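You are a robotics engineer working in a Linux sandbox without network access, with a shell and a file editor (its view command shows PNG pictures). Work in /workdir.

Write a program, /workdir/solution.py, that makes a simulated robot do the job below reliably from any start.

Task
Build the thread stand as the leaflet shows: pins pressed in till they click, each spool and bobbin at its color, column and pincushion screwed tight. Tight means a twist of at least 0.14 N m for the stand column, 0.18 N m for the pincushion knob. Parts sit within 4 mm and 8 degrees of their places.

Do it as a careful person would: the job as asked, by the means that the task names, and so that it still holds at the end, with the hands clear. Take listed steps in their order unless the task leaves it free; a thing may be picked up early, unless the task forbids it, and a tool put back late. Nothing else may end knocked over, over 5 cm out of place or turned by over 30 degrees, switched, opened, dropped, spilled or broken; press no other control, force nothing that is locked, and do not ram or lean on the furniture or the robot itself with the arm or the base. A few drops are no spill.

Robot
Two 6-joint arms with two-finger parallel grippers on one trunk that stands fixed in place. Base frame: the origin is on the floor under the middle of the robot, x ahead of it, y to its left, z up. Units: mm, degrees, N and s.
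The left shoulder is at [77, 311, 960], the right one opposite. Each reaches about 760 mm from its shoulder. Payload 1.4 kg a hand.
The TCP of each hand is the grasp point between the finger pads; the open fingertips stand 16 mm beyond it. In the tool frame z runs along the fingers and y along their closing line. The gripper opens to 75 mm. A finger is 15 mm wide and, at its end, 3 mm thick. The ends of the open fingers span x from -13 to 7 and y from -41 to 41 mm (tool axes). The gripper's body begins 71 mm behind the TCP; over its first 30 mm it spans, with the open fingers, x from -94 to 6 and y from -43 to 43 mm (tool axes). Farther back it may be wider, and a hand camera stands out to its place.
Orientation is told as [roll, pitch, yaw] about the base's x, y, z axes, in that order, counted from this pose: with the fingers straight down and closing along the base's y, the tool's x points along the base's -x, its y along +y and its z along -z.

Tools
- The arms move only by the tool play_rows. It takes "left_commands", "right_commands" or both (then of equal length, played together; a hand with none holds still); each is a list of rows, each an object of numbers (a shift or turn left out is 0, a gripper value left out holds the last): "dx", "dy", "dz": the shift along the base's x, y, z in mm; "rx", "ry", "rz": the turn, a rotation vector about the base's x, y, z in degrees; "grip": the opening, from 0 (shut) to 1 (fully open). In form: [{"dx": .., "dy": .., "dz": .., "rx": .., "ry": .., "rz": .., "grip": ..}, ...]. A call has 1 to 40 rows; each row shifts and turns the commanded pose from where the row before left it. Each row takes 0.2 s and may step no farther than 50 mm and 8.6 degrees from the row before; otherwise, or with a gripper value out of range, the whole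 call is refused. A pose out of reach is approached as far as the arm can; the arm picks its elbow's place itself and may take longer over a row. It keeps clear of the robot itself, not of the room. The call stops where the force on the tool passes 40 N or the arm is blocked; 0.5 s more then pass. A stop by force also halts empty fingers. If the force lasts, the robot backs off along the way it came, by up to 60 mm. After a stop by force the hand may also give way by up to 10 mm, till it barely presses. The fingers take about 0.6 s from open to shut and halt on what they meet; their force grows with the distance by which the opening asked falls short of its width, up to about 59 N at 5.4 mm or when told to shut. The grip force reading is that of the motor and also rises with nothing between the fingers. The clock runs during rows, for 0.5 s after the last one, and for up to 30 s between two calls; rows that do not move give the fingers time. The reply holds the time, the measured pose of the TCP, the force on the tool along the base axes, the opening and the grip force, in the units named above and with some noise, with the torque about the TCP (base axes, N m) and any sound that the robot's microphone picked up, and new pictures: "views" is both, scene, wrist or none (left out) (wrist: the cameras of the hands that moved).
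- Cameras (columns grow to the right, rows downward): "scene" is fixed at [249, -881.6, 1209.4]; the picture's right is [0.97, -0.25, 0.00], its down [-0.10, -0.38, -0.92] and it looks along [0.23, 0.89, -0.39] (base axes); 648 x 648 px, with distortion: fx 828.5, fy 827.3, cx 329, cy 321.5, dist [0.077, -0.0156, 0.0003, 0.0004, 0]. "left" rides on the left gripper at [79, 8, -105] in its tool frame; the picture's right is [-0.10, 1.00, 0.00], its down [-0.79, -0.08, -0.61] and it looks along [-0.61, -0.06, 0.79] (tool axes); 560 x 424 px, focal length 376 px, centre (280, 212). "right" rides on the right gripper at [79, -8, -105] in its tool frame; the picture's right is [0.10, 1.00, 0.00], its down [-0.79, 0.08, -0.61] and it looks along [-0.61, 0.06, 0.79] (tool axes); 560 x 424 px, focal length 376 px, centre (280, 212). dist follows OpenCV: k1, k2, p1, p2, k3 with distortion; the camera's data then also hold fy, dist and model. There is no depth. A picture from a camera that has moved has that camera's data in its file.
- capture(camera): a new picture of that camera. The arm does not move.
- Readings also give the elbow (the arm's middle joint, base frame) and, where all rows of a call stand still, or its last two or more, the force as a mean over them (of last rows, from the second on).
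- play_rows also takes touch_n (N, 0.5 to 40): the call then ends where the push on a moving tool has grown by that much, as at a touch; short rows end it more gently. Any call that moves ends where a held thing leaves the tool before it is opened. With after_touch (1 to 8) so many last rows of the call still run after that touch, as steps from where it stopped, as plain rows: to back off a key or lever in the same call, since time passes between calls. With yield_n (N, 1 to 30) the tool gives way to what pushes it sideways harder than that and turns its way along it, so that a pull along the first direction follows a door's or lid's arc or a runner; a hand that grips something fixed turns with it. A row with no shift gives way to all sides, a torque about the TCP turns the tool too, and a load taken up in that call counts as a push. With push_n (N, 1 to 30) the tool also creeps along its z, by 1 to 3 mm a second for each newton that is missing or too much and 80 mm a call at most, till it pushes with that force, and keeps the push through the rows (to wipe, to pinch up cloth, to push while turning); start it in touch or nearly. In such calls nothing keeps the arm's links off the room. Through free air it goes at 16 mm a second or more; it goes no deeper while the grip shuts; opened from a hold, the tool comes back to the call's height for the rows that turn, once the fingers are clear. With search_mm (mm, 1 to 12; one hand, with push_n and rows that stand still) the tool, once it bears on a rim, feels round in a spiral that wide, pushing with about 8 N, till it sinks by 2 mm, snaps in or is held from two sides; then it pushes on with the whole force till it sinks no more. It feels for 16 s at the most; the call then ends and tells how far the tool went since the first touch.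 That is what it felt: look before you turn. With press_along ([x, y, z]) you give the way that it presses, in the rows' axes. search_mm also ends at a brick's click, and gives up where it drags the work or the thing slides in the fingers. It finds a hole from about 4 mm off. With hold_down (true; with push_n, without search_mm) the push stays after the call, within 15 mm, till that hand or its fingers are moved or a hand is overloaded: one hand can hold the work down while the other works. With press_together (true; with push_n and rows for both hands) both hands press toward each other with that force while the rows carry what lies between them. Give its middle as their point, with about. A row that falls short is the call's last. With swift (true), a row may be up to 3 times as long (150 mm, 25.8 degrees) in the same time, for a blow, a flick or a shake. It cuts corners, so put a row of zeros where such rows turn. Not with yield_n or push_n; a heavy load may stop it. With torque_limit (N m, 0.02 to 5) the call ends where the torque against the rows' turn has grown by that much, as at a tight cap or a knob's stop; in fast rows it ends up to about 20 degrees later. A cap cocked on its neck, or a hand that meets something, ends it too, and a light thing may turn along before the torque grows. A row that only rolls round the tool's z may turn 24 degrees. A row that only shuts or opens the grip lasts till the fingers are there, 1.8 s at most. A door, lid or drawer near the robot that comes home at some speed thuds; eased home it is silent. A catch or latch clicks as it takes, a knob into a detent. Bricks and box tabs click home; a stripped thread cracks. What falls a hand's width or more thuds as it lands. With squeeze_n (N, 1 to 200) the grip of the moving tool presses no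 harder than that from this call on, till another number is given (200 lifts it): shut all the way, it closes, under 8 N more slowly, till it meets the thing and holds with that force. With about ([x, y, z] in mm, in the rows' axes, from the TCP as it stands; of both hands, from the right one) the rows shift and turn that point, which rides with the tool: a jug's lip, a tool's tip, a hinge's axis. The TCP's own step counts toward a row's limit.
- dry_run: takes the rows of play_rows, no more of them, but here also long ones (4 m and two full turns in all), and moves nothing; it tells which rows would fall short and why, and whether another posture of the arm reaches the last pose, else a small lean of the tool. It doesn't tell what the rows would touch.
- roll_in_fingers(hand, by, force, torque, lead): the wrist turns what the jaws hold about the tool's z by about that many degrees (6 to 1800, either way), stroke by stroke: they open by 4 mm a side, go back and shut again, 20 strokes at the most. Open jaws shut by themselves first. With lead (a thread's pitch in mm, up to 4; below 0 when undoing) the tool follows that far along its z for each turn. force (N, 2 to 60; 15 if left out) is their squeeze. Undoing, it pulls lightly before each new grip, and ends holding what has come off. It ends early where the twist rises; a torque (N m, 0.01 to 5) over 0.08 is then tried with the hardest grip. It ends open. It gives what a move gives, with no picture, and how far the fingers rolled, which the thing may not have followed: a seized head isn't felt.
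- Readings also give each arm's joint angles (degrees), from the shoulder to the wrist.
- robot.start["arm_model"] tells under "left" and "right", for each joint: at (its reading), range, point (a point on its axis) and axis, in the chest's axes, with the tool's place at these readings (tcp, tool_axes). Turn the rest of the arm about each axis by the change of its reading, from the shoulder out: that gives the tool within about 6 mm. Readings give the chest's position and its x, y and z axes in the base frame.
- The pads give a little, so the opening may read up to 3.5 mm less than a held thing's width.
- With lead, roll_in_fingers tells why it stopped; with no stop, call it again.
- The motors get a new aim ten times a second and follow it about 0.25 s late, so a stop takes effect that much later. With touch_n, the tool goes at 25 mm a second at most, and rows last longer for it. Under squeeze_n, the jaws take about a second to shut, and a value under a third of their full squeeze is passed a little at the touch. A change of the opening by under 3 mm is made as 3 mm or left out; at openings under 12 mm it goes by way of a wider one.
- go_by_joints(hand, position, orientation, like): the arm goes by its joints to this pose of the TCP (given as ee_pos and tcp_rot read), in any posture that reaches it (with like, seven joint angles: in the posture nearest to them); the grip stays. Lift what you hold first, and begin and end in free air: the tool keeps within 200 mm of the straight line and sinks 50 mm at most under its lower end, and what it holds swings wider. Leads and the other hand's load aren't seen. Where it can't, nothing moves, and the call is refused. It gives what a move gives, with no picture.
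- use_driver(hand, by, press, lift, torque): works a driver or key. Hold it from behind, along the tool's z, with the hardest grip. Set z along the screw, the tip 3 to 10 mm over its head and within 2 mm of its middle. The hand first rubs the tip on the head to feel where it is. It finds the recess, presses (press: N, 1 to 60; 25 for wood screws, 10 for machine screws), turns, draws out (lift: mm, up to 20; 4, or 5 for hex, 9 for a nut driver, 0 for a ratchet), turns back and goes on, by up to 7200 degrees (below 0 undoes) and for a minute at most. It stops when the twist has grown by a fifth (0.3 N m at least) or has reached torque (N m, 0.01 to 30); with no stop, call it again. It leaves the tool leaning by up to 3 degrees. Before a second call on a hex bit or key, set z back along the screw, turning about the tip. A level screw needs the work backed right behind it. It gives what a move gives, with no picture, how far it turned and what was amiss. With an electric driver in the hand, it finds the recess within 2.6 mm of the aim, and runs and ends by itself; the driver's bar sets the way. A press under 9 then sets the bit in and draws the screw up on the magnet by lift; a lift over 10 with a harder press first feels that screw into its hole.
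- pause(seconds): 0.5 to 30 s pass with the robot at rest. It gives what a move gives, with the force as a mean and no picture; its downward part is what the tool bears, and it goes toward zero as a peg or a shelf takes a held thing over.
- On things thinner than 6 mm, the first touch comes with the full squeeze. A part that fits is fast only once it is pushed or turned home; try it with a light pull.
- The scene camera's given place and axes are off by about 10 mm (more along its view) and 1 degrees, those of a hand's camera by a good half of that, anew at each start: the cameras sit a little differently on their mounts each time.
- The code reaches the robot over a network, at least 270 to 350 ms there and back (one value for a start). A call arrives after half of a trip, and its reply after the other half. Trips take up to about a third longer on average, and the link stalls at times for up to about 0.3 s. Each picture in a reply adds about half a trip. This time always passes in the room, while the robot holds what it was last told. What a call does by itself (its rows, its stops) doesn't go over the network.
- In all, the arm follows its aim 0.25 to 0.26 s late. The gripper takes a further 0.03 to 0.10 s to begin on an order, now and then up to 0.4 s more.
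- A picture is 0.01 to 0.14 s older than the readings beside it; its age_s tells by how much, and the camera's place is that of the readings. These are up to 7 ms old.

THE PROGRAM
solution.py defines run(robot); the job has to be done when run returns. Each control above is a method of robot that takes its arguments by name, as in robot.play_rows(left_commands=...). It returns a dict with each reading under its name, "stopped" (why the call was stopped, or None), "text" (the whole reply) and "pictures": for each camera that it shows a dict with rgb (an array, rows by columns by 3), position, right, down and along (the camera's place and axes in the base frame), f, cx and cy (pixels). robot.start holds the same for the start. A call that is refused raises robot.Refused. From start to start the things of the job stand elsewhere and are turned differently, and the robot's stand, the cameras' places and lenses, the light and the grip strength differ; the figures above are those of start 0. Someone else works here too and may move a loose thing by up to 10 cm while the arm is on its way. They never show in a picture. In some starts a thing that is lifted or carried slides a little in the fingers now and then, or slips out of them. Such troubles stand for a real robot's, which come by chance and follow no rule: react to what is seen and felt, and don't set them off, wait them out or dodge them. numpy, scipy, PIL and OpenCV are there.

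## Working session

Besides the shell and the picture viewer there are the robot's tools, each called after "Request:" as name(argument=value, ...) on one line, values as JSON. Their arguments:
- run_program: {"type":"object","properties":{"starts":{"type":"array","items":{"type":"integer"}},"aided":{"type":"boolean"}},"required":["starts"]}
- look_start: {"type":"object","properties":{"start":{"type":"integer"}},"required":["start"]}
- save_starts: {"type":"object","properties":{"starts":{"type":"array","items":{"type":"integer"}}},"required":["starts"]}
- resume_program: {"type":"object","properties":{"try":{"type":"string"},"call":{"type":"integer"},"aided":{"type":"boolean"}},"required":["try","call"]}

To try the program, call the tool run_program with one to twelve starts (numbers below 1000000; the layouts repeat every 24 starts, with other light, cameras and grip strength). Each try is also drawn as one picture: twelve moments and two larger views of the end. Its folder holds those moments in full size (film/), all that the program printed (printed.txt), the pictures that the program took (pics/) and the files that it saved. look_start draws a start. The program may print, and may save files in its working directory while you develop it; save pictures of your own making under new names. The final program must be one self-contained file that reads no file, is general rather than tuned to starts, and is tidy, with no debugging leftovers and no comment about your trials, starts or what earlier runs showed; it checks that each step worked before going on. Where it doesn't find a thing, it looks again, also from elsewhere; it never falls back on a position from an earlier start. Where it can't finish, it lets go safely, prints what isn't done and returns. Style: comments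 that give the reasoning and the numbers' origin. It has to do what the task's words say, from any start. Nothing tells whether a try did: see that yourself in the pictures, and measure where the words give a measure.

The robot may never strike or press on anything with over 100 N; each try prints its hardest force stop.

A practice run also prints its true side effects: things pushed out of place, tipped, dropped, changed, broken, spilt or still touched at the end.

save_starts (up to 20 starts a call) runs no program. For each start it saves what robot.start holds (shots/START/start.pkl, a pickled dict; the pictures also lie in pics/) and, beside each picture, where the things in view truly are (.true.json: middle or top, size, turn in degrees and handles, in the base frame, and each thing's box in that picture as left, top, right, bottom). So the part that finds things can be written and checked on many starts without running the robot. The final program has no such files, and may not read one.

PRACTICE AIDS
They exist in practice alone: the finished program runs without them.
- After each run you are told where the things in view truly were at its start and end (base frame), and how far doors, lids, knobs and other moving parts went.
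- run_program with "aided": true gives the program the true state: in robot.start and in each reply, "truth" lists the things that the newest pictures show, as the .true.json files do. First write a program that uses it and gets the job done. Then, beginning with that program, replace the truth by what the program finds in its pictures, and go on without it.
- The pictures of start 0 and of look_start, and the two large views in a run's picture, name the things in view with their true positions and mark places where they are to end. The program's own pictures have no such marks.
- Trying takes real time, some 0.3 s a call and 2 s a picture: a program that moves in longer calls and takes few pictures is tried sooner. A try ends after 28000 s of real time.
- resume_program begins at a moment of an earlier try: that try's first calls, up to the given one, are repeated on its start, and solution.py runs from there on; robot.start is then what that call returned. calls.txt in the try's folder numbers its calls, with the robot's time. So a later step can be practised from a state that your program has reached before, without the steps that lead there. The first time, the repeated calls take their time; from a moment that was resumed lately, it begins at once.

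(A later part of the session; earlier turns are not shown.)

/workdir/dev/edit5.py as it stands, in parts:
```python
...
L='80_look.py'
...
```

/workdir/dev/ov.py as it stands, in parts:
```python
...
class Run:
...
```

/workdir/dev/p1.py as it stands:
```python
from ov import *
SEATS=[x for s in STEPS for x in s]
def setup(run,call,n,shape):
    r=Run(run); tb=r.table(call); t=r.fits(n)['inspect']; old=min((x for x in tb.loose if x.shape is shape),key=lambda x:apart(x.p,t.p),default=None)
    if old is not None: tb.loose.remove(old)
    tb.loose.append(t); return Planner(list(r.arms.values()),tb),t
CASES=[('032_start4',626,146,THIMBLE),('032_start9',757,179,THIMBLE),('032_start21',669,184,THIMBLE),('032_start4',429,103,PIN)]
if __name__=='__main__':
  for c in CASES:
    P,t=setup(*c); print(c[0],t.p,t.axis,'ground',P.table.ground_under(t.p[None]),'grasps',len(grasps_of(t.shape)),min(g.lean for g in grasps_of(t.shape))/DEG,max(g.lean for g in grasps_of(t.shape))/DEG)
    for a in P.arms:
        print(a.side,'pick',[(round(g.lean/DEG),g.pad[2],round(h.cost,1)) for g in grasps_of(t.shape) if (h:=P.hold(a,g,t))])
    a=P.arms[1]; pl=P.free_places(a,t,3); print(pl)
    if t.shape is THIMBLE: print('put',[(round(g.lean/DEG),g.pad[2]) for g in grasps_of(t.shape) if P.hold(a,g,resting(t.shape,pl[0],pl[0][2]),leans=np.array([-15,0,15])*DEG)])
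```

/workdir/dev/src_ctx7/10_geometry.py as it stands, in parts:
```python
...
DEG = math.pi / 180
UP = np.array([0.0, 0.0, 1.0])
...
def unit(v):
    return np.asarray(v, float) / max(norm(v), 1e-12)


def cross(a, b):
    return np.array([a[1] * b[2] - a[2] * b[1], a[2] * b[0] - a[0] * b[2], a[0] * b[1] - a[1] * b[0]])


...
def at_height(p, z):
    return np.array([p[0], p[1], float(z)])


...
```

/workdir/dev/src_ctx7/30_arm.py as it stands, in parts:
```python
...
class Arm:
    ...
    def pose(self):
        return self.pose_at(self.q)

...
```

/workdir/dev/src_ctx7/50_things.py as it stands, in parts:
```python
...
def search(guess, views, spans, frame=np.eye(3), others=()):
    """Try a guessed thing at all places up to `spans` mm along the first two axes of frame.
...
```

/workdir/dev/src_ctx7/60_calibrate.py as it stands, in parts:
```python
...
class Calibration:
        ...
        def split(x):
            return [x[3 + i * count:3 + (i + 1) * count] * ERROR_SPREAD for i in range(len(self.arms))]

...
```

View /workdir/dev/m.png

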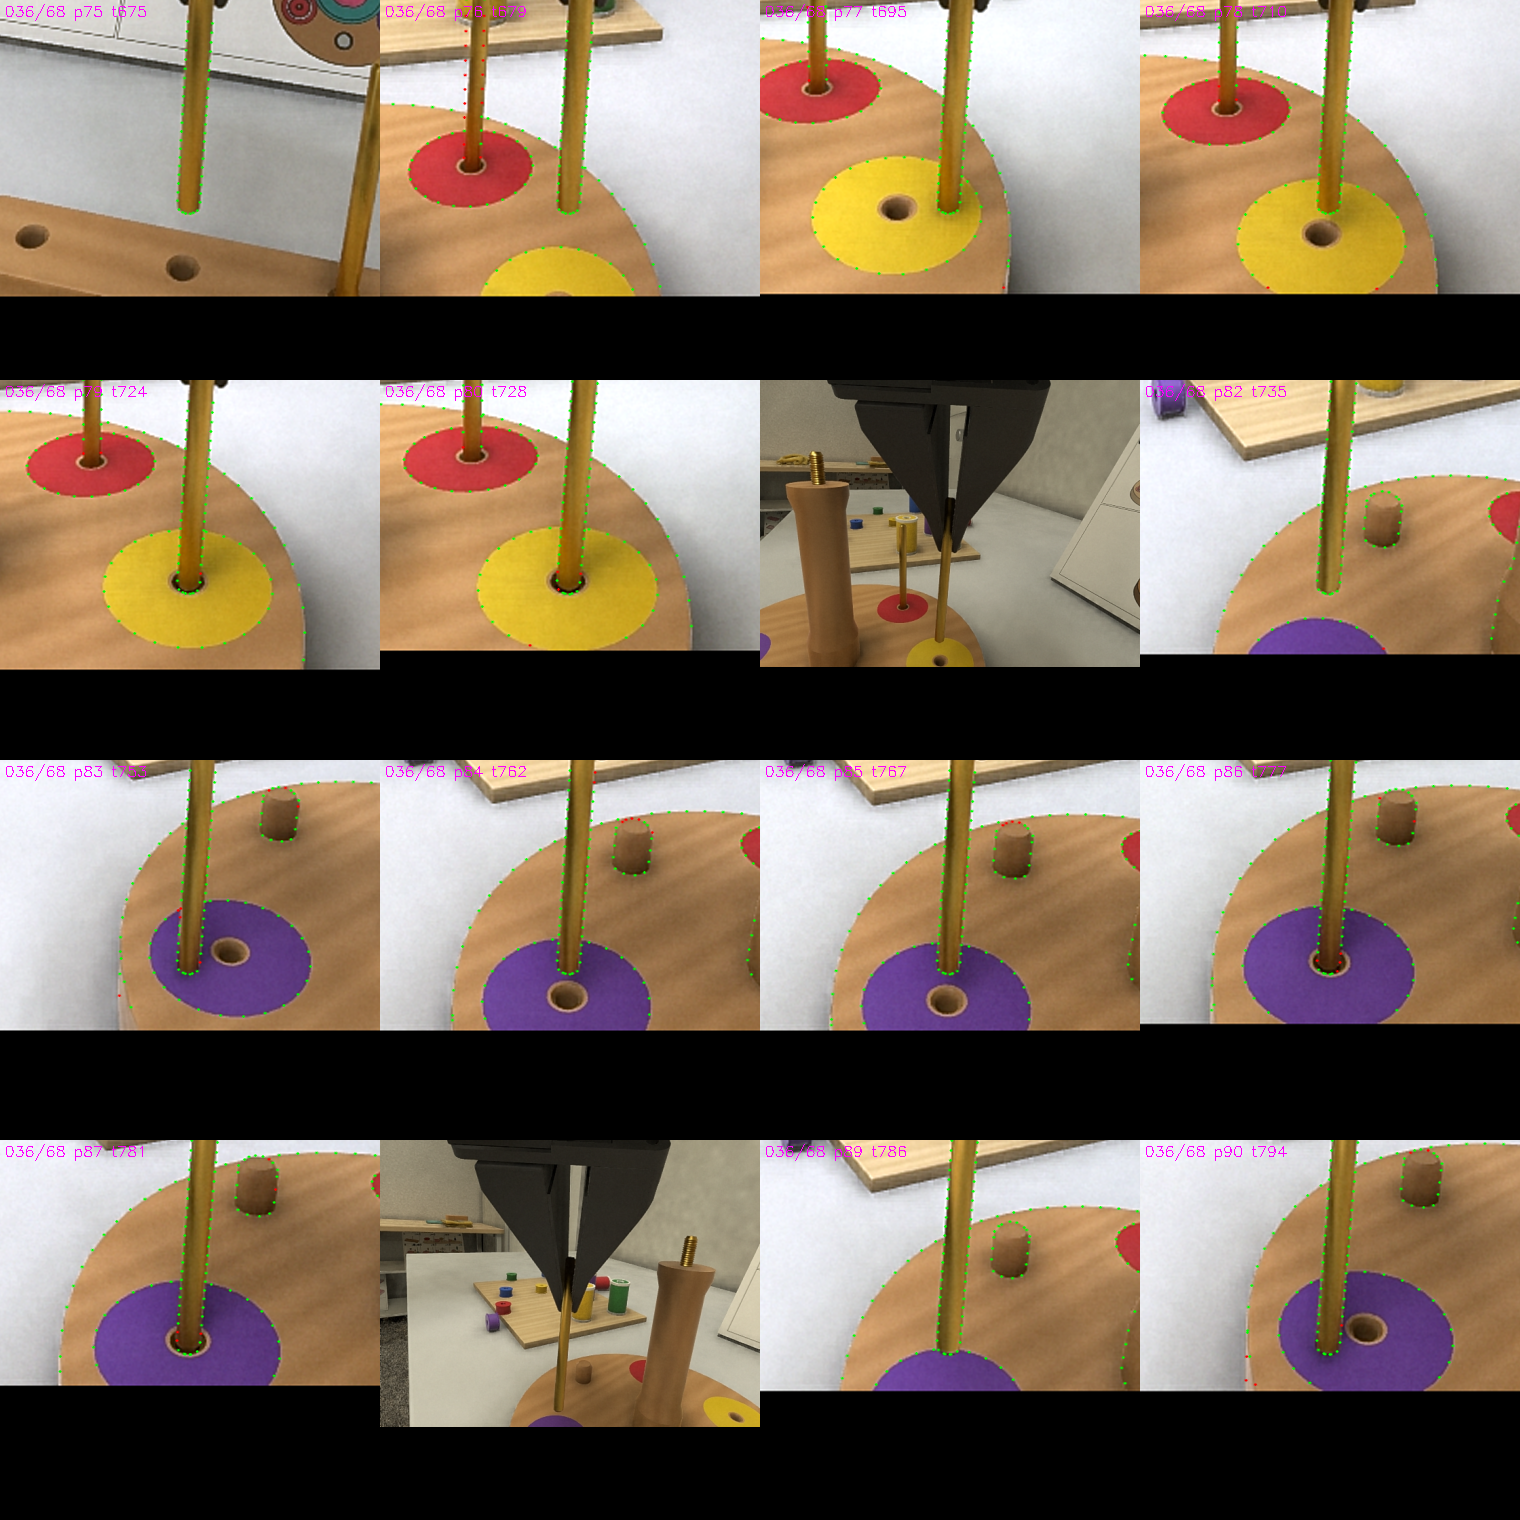

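```bash
cd /workdir/dev && cat > t13.py <<'E'
"""first push of each pin: joints"""
from ov import *
import re
np.set_printoptions(precision=1,suppress=True,linewidth=220,sign=' ')
for d in sorted(glob.glob('/workdir/runs/'+sys.argv[1])):
    d=d.split('/')[-1]; r=Run(d); S={x[1]:x for x in r.R if x[0]=='send'}; L=[l for l in open(f'/workdir/runs/{d}/out.txt')]
    for i,l in enumerate(L):
        if ' push 3 ' in l and 'push' not in L[i-1] and 'swing' not in l:
            c=int(l.split()[1][1:]); x=S[c]; y=S[max(k for k in S if k<c)]; a=r.arms[x[3]]
            a.command,a.motors=y[4],y[5]; p0,R=a.pose(); q0=a.q; a.command,a.motors=x[4],x[5]; p1,R1=a.pose(); f=unit(at_height(-R[:,0],0)); M=np.array([f,cross(UP,f),UP])
            res=[m for m in L[i:] if ' press ' in m][0].split()[4:6]; rt=[m for m in L[:i] if 'route' in m][-1].split()
            miss=np.array([float(v) for v in re.search(r'\[(.*?)\]',l).group(1).split()])
            print(d[-3:],c,x[3][0],rt[11],rt[13],'miss',M@miss,'dq',(x[5]-y[5])/DEG,'lead0',(y[4]-y[5])/DEG,'lead1',(x[4]-x[5])/DEG,*res)
E
python t13.py '036*'
```

```text
105 245 r lean18 az57 miss [ 1.1  0.8 -0.3] dq [ 0.7 -0.2  2.5 -2.9 -0.7  0.1] lead0 [-0.2  2.4 -0.1 -0.1  0.2  0.3] lead1 [ 0.4  2.6  2.6 -1.3 -1.2  0.2] True 2
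105 279 r lean18 az11 miss [-0.1  0.2 -0.4] dq [ 0.1 -0.1  2.8 -3.7 -0.1  0.1] lead0 [-0.5  1.6 -0.5  0.6 -0.2  0.6] lead1 [-0.6  1.8  2.4 -1.4 -0.1  0.4] True 2
105 315 r lean24 az39 miss [-0.3  0.3 -0.2] dq [ 0.2 -0.   2.5 -3.2 -0.2  0.1] lead0 [ 0.1  2.  -0.   0.9 -0.3  0.7] lead1 [ 0.3  1.7  2.8 -1.4 -0.6  0.6] True 2
105 357 r lean18 az58 miss [-0.3 -0.3  0.6] dq [-0.5  0.1  2.  -2.7  0.3 -0.1] lead0 [ 0.4  2.4 -0.1  0.7  0.3 -0.6] lead1 [-0.5  2.1  2.3 -1.   0.7 -0.5] True 2
105 396 r lean18 az31 miss [-0.3  0.5  3.6] dq [ 0.6  0.   1.3 -1.8 -0.6  0.7] lead0 [-0.4  1.7  0.2  1.1 -0.2  0.6] lead1 [ 0.3  1.8  2.8 -2.1 -0.6  0.7] True 3
t68 233 l lean36 az-45 miss [ 2.1 -0.3  2.4] dq [-0.3  0.1  2.1 -3.4 -0.3  2. ] lead0 [-0.3  1.4  0.4 -0.1  0.5 -1.3] lead1 [-0.5  2.3  2.4 -0.6  1.5  1.2] True 3
t68 278 r lean36 az67 miss [ 6.6  0.1  9. ] dq [-0.7 -0.3  1.4 -2.7  1.9 -0.5] lead0 [ 0.1  2.7  0.6 -0.8 -0.5 -0.2] lead1 [-0.3  2.5  2.9 -0.5 -0.5 -1.5] False 2
t68 310 r lean36 az67 miss [ 8.  -0.6  6.8] dq [-0.6  0.   1.3 -3.2 -0.1  1.2] lead0 [ 0.2  2.7  0.1 -1.   0.3 -0.5] lead1 [-0.6  2.6  2.4  0.2  0.4  0.6] False 2
t68 351 r lean36 az67 miss [10.2 -0.4  3.9] dq [-0.  -0.   2.7 -6.   0.2 -0.2] lead0 [-0.2  2.5 -0.5  0.8  0.2 -0.6] lead1 [-0.2  2.5  1.7  1.8  0.1 -0.4] False 2
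t68 438 r lean36 az67 miss [ 1.2 -0.3  2.8] dq [-0.3 -0.   1.8 -2.4  0.1 -0.4] lead0 [ 0.1  1.8  0.4 -0.4 -0.3  0.6] lead1 [-0.6  2.2  3.6 -1.9 -0.4 -1.5] True 5
t68 496 r lean24 az54 miss [-1.1 -1.4  9.4] dq [ 0.6 -1.4  2.9 -2.9 -0.1 -1.1] lead0 [-0.2  3.   0.5  0.2  0.  -0.1] lead1 [ 0.5  3.4  2.3 -2.2  0.2 -0.8] False 6
t68 523 r lean24 az54 miss [ 0.4  0.5  4. ] dq [-0.3 -1.1  3.2 -3.1  0.4 -0.2] lead0 [ 0.1  2.2 -0.3 -0.3 -0.  -0.5] lead1 [-0.6  2.7  2.3 -1.4  1.2 -0.2] False 9
t68 544 l lean24 az54 miss [-3.4  2.1  0.4] dq [-0.3 -1.4  1.8 -2.1  0.   0.9] lead0 [ 0.   2.3  0.4 -0.2  0.8 -1.1] lead1 [-0.6 -0.9  1.3 -1.6  0.8  0.2] True 2
t68 577 r lean24 az31 miss [-0.4  0.1  2.1] dq [ 0.7 -0.7  3.1 -3.2 -0.7  0.2] lead0 [-0.4  2.  -0.3 -0.9 -0.5  0.2] lead1 [ 0.3  3.4  1.  -0.2 -0.4 -0. ] True 5
t71 235 r lean24 az20 miss [ 1.1  0.2  0.6] dq [ 0.  -0.5  2.9 -3.2 -0.2  0.8] lead0 [ 0.2  1.6 -0.1  0.1  0.4  0.5] lead1 [ 0.1  2.1  1.3 -0.5  0.6  1.2] True 4
t71 281 r lean18 az90 miss [-0.4 -0.7  0.1] dq [ 0.6 -0.3  2.9 -3.7 -0.6 -0. ] lead0 [-0.3  1.9 -0.5  0.5 -0.1  0.1] lead1 [ 0.7  1.7  1.9 -1.5 -1.3  0.2] True 2
t71 325 r lean18 az31 miss [ 0.2 -0.3 -1.2] dq [ 0.7 -0.2  2.7 -3.3 -0.6 -0.5] lead0 [-0.6  2.1 -0.1  0.3 -0.2 -0. ] lead1 [ 0.4  2.3  1.4 -0.6 -0.5 -1. ] True 2
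t71 362 r lean18 az58 miss [ 0.8 -0.2  3.6] dq [ 0.6 -1.6  3.7 -4.3 -1.   1.2] lead0 [-0.3  1.7 -1.   1.3  0.2 -0.5] lead1 [ 0.4 -0.2  0.9 -0.7 -0.7  0.6] True 5
t71 406 r lean18 az41 miss [-0.4 -0.2  3.9] dq [-0.1 -0.   1.3 -1.7 -0.1  1. ] lead0 [-0.3  2.1 -0.7  0.3 -0.3  0.2] lead1 [-0.4  2.9  1.2 -1.1 -0.2  0.8] True 4
t76 204 r lean18 az73 miss [ 0.3  1.   3. ] dq [-0.7  0.1  1.4 -2.1  0.4  1.6] lead0 [ 0.3  1.6 -0.   0.3  0.3 -0. ] lead1 [-0.5  2.1  2.1 -1.6  0.6  0.4] True 3
t76 244 r lean24 az45 miss [ 1.   0.7 -1.1] dq [ 0.6 -0.1  2.9 -4.2 -0.6  1.1] lead0 [-0.2  1.4  0.1 -0.1  0.1 -0.3] lead1 [ 0.4  1.5  1.7 -0.3 -0.8  0.6] True 2
t76 279 r lean18 az59 miss [-0.6  0.7  3.1] dq [ 0.   0.1  1.3 -1.8  0.1 -0. ] lead0 [-0.4  2.1 -0.3  0.2 -0.2  0.2] lead1 [-0.5  2.5  1.9 -1.4 -0.3  0.2] True 3
t76 316 r lean18 az59 miss [-0.1  0.4  1.8] dq [-0.  -0.1  2.1 -2.8  0.2  0. ] lead0 [-0.4  2.  -1.1  0.5  0.4 -0.5] lead1 [-0.4  2.5  1.8 -1.3  0.2 -0.6] True 3
t76 364 r lean18 az40 miss [ 0.4  0.6 -0.3] dq [-0.1 -0.1  2.1 -2.6  0.1  1.3] lead0 [-0.4  3.  -1.1  1.1  0.3 -0.3] lead1 [-0.3  2.7  1.3 -0.5  0.3  0.8] True 2
t80 201 r lean24 az84 miss [-0.1  1.  -0.7] dq [ 0.5 -0.3  3.3 -3.4  0.3 -2.5] lead0 [-0.4  1.4 -0.4  0.1  0.2  0.2] lead1 [ 0.4  1.9  2.1 -1.  -0.1 -1.6] True 2
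t80 235 r lean24 az17 miss [-0.2 -0.3  0. ] dq [-0.4 -0.1  2.5 -3.1  0.4 -0. ] lead0 [ 0.2  2.  -0.5  0.3 -0.6  0.5] lead1 [-0.5  1.7  2.8 -1.7  1.   0.6] True 2
t80 272 r lean18 az86 miss [ 0.6  1.   0.7] dq [ 0.4 -0.4  2.9 -3.4  0.4 -2.3] lead0 [-0.4  2.  -0.4  0.5  0.2  0.6] lead1 [ 0.5  1.6  2.3 -1.5 -0.2 -1.5] True 2
t80 307 r lean18 az38 miss [-0.5 -0.4 -0.2] dq [ 0.3 -0.1  2.5 -3.3 -0.7  0.1] lead0 [ 0.   2.1  0.3  0.9  0.3  0.7] lead1 [ 0.3  2.   1.8 -1.1 -1.   0.6] True 2
t80 342 r lean18 az54 miss [-0.2 -0.4  0.6] dq [-0.6 -0.1  2.4 -3.2  1.3 -2.2] lead0 [ 0.1  1.2  0.2  0.  -0.2  0.1] lead1 [-0.3  2.   1.3 -0.7  0.5 -0.9] True 4
t88 247 r lean24 az59 miss [ 0.6 -0.7  6.1] dq [-0.1 -1.9  4.6 -4.1  0.6 -1.1] lead0 [-0.3  1.8  0.1 -0.3 -0.5  0.6] lead1 [-0.6  0.2  1.6 -1.   1.  -1.2] True 5
t88 291 r lean30 az5 miss [ 1.   0.2  4. ] dq [ 0.4  0.1  1.1 -1.4  0.1  0.5] lead0 [-0.6  2.2 -0.2  0.4 -0.4 -0.8] lead1 [ 0.3  2.3  2.4 -1.6  1.3  1.3] True 3
t88 328 r lean24 az66 miss [ 2.6 -0.8  3.2] dq [-0.6 -0.1  1.8 -2.5  1.  -0.6] lead0 [ 0.   2.4 -0.5  0.5 -0.   0.5] lead1 [-0.5  2.5  2.  -0.5  0.5 -1.2] True 3
t88 373 r lean18 az19 miss [ 1.2  0.5 -0.2] dq [ 0.1  0.   2.  -2.9  0.   0. ] lead0 [-0.5  2.1 -0.3  1.  -0.4 -0.4] lead1 [-0.6  2.   1.9 -0.8 -0.4 -0.4] True 2
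t88 421 r lean18 az56 miss [ 0.4 -0.7 -0.1] dq [-0.4 -0.   2.3 -3.  -0.1  1.1] lead0 [ 0.   2.1  0.1 -0.1 -0.3 -0.7] lead1 [-0.7  1.4  2.8 -1.7 -0.2  1. ] True 2
```

```bash
cd /workdir/dev && sed -n 490,520p ../runs/036_start68/out.txt | grep -v "   base" | cut -c1-150; python ov.py 036_start68 '[99,100,105,107,152,153,170,171]' 4 400; ls; head -30 p3.py
```

```text
1287 c587 p147 ===== pin
1327 c595 p153 inspect pin [523.9 -93.4 749.8] -> pin [519.6 -95.1 751.6] t90 s0.45 e68 cpu1
1327 c595 p153 ! route there is no way to bring the pin to its place
1327 c595 p153 ! advance there is no way to bring the pin to its place
Trouble: there is no way to bring the pin to its place
1327 c595 p153 ===== pin
1335 c597 p155 inspect pin [519.6 -95.1 751.6] -> None cpu1
1361 c603 p161 inspect pin [ 529.  -199.6  753.6] -> None cpu1
1373 c606 p163 inspect pin [550.9 256.1 758.6] -> None cpu1
1404 c613 p169 inspect pin [518.9 -94.1 753.8] -> None cpu1
1412 c615 p171 inspect pin [ 541.9 -221.3  757.3] -> pin [ 520.2 -194.   760.3] t90 s0.50 e76 cpu1
1412 c615 p171 ! route there is no way to bring the pin to its place
1412 c615 p171 ! advance there is no way to bring the pin to its place
Trouble: there is no way to bring the pin to its place
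1412 c615 p171 ===== pin
1420 c617 p173 inspect pin [ 520.2 -194.   760.3] -> None cpu1
1449 c623 p179 inspect pin [ 521.5 -194.1  759.5] -> None cpu1
1457 c625 p181 inspect pin [512.7 -89.8 759.2] -> None cpu1
1496 c633 p187 inspect pin [516.  -87.1 756.9] -> pin [512.  -89.3 760.1] t90 s0.47 e75 cpu1
1496 c633 p187 ! route there is no way to bring the pin to its place
1496 c633 p187 ! advance there is no way to bring the pin to its place
Trouble: there is no way to bring the pin to its place
1496 c633 p187 ===== pin
1504 c635 p189 inspect pin [512.  -89.3 760.1] -> None cpu1
1528 c641 p195 inspect pin [ 529.  -198.7  753.3] -> pin [ 520.4 -194.   760.1] t91 s0.52 e82 cpu1
1528 c641 p195 ! route there is no way to bring the pin to its place
1528 c641 p195 ! advance there is no way to bring the pin to its place
Trouble: there is no way to bring the pin to its place
1528 c641 p195 ===== pin
1537 c643 p197 inspect pin [ 520.4 -194.   760.1] -> None cpu1
1566 c649 p203 inspect pin [ 521.3 -194.   761.2] -> None cpu1
005_start0.pkl
005_start1.pkl
__pycache__
a.txt
a1.py
a2.py
alltruth.py
b.txt
basefit0.py
build.py
c1.py
c2.py
c3.py
cal.py
calib0.py
col.py
d1.py
d2.py
d3.py
d4.py
d5.py
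d5a.txt
d5b.txt
d6.py
d7.py
d8.py
e1.py
ed.py
edit5.py
edit6.py
edit7.py
h.py
h1.py
intr.py
j1.py
k2.py
kin.py
lc.py
lint.py
lv.py
m.png
m2.png
mont.py
off.py
ov.py
p1.py
p2.py
p3.py
pins.py
q1.py
q2.py
rec.py
sends.pkl
sends.py
show.py
sm.py
src_ctx3
src_ctx4
src_ctx6
src_ctx7
t1.py
t10.py
t11.py
t12.py
t13.py
t2.py
t3.py
t4.py
t5.py
t6.py
t7.py
t8.py
t9.py
t9a.txt
t9b.txt
tail.py
things0.pkl
things1.pkl
things10.pkl
things11.pkl
things12.pkl
things13.pkl
things14.pkl
things15.pkl
things16.pkl
things17.pkl
things19.pkl
things2.pkl
things20.pkl
things21.pkl
things22.pkl
things23.pkl
things3.pkl
things4.pkl
things5.pkl
things6.pkl
things7.pkl
things8.pkl
things9.pkl
trace.py
truths.py
v.py
ws.py
x1.py
x2.py
y1.py
y2.py
y3.py
from p1 import *
def hl(h): return '%s lean%.0f d%.0f az%.0f c%.1f'%(h.arm.side,h.grasp.lean/DEG,h.grasp.pad[2],math.atan2(*-h.grasp.hand(h.thing)[1][1::-1,0])/DEG,h.cost)
def chain(P,t,seats,quiet=False):
    o=[]
    for k in range(4):
        t0=time.time()
        try: pick,put,seat=P.route(t,seats)
        except Trouble as e: o.append('FAIL %.0fs'%(time.time()-t0)); return o,None
        o.append('%s -> %s %s t%.0f %.0fs'%(hl(pick),hl(put),'SEAT' if seat else put.thing.p[:2].astype(int),angle(put.thing.axis,UP)/DEG,time.time()-t0))
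        P.table.loose.remove(t)
        if seat: return o,seat
        tilt=angle(put.thing.axis,UP); g=P.table.level[cell_of(put.thing.p)]
        t=resting(t.shape,put.thing.p,g,0 if tilt<.7 else {THIMBLE:94,CUSHION:65}.get(t.shape,90)*DEG,math.atan2(*put.thing.axis[1::-1])); P.table.loose.append(t)
    return o+['LOOP'],None
if __name__=='__main__':
  for c in CASES:
    P,t=setup(*c)
    if t.shape is THIMBLE: t.p[2]=P.table.ground_under(t.p[None])[0]+THIMBLE.rest_height(94*DEG)
    print(c[0],*chain(P,t,[x for x in SEATS if x.shape is t.shape][-1:])[0],sep='\n   ')
```

View /workdir/dev/m.png

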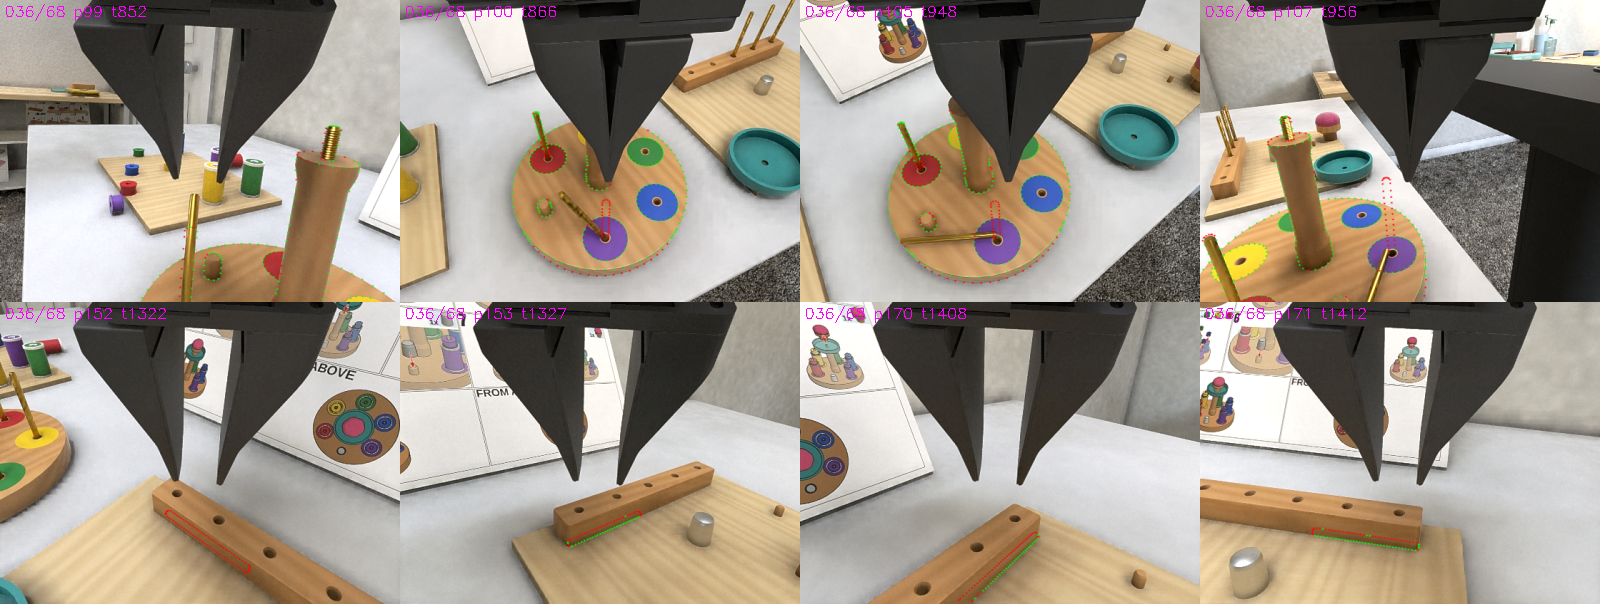

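```bash
cd /workdir && grep -n "left the tool\|slipped out" runs/0[23]*/out.txt | grep -v "! \(sink\|insert\|advance\|send\|settle\)" | cut -c1-200; echo; grep -h "SLID" runs/03[2356]*/out.txt | wc -l; for d in runs/03[2356]*; do awk -v d=$d '/ close /{t=$1} /SLID/{print d,$1-t,$0}' $d/out.txt; done | cut -c6-150; cat dev/p1.py | head -40
```

```text
runs/033_start46/out.txt:26: 259 c61 p41 STOP stopped in row 4 (right hand): the held thing left the tool; the commanded pose is now the measured one
runs/033_start46/out.txt:32:Trouble: the right arm was stopped: stopped in row 4 (right hand): the held thing left the tool; the commanded pose is now the measured one

24
033_start26 3 1272 c585 p171   held d [ 1.6 -0.2 12.6] turn [ 0.2 -0.6 -0. ] s0.74 e172 SLID w 26.0
033_start26 27 2036 c959 p284   held d [ 2.1 -0.3 -1.9] turn [ 3.5 -0.3 -0.4] s0.87 e190 SLID w 4.2
033_start26 43 2052 c971 p285   held d [-0.1  0.6  3.4] turn [-6.   1.1  0.7] s0.90 e191 SLID w 3.8
033_start28 365  953 c465 p97   held d [-5.5  0.7  6.5] turn [ -2.  -23.7   0.7] s0.88 e28 SLID w 3.8
033_start28 2 1779 c907 p200   held d [-2.   0.2 -1.8] turn [ 0.1 -0.5 -0. ] s0.61 e129 SLID w 25.8
033_start28 3 1897 c961 p221   held d [-2.3  0.2 -4.1] turn [-0.  -0.6  0. ] s0.60 e126 SLID w 25.8
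033_start36 2 1810 c865 p259   held d [-2.2 -0.1 -2.8] turn [-0.2 -7.4  0.1] s0.51 e18 SLID w 15.4
033_start36 20 1828 c873 p262   held d [ 0.4 -1.4  0.2] turn [ 0.6 18.5 -0.3] s0.66 e26 SLID w 15.4
033_start36 20 1828 c873 p262   held d [ 0.7 -0.3 -1.1] turn [ 1.1 -0.4 -0.9] s0.64 e26 SLID w 15.4
033_start36 107 1915 c932 p271   held d [ 0.1 -0.1 -0.4] turn [ 0.8 10.4 -0.2] s0.65 e19 SLID w 15.4
033_start36 300 2108 c1059 p291   held d [ 0.3 -0.3 -0.8] turn [-0.4  3.2  0.7] s0.56 e19 SLID w 15.4
033_start39 3 1272 c542 p159   held d [-2.  -0.1 -2.1] turn [ 0.  -0.5 -0. ] s0.52 e119 SLID w 26.0
033_start39 65 2308 c1027 p305   held d [-0.8 -0.1  1.2] turn [ 1.2 10.  -0.9] s0.68 e23 SLID w 16.2
033_start39 70 2661 c1227 p349   held d [ 0.4 -0.8  0.9] turn [ 5.  -2.8 -3.2] s0.59 e22 SLID w 15.7
033_start39 3 2707 c1251 p357   held d [0.8 0.2 3.4] turn [-2.8 -2.3  0. ] s0.87 e200 SLID w 2.9
035_start56 2  252 c59 p40   held d [-1.2 -0.  -1.5] turn [-0.  0.  0.] s0.51 e18 SLID w 15.6
036_start105 2 1969 c966 p290   held d [2.9 0.2 0.9] turn [ 2.   1.2 -0.2] s0.89 e181 SLID w 3.1
036_start68 55  728 c280 p80   held d [4.3 0.3 3.3] turn [-0.8  0.   0.6] s0.93 e50 SLID w 3.8
036_start68 108  781 c312 p87   held d [4.3 0.4 4.2] turn [-0.4  0.   0.3] s0.88 e50 SLID w 3.8
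036_start71 2 1217 c544 p168   held d [-2.5  0.1 -2.1] turn [ 0.3 -0.2 -0.1] s0.63 e142 SLID w 25.9
036_start76 7  917 c381 p123   held d [-2.   0.1 -2.4] turn [ 0.1 -0.1 -0.1] s0.49 e110 SLID w 26.0
036_start80 3 1044 c446 p153   held d [-2.7  0.1 -2.9] turn [-0.  -0.1  0. ] s0.70 e155 SLID w 26.2
036_start88 3 1323 c587 p178   held d [-1.3  0.  -3. ] turn [-0.  0.  0.] s0.70 e146 SLID w 26.0
036_start88 3 1917 c887 p266   held d [ 1.7 -0.3  3.2] turn [ 3.   0.3 -0.3] s0.90 e193 SLID w 3.1
from ov import *
SEATS=[x for s in STEPS for x in s]
def setup(run,call,n,shape):
    r=Run(run); tb=r.table(call); t=r.fits(n)['inspect']; old=min((x for x in tb.loose if x.shape is shape),key=lambda x:apart(x.p,t.p),default=None)
    if old is not None: tb.loose.remove(old)
    tb.loose.append(t); return Planner(list(r.arms.values()),tb),t
CASES=[('032_start4',626,146,THIMBLE),('032_start9',757,179,THIMBLE),('032_start21',669,184,THIMBLE),('032_start4',429,103,PIN)]
if __name__=='__main__':
  for c in CASES:
    P,t=setup(*c); print(c[0],t.p,t.axis,'ground',P.table.ground_under(t.p[None]),'grasps',len(grasps_of(t.shape)),min(g.lean for g in grasps_of(t.shape))/DEG,max(g.lean for g in grasps_of(t.shape))/DEG)
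    for a in P.arms:
        print(a.side,'pick',[(round(g.lean/DEG),g.pad[2],round(h.cost,1)) for g in grasps_of(t.shape) if (h:=P.hold(a,g,t))])
    a=P.arms[1]; pl=P.free_places(a,t,3); print(pl)
    if t.shape is THIMBLE: print('put',[(round(g.lean/DEG),g.pad[2]) for g in grasps_of(t.shape) if P.hold(a,g,resting(t.shape,pl[0],pl[0][2]),leans=np.array([-15,0,15])*DEG)])
```

```bash
cd /workdir && ls && wc -l src/*
```

```text
dev
pics
runs
shots
solution.py
src
start0
   162 src/10_geometry.py
    56 src/20_hand.py
   272 src/30_arm.py
   168 src/40_view.py
   249 src/50_things.py
    36 src/55_shapes.py
   120 src/60_calibrate.py
   213 src/70_table.py
   358 src/75_plan.py
   208 src/80_look.py
   210 src/85_handle.py
   427 src/90_build.py
  2479 total
```

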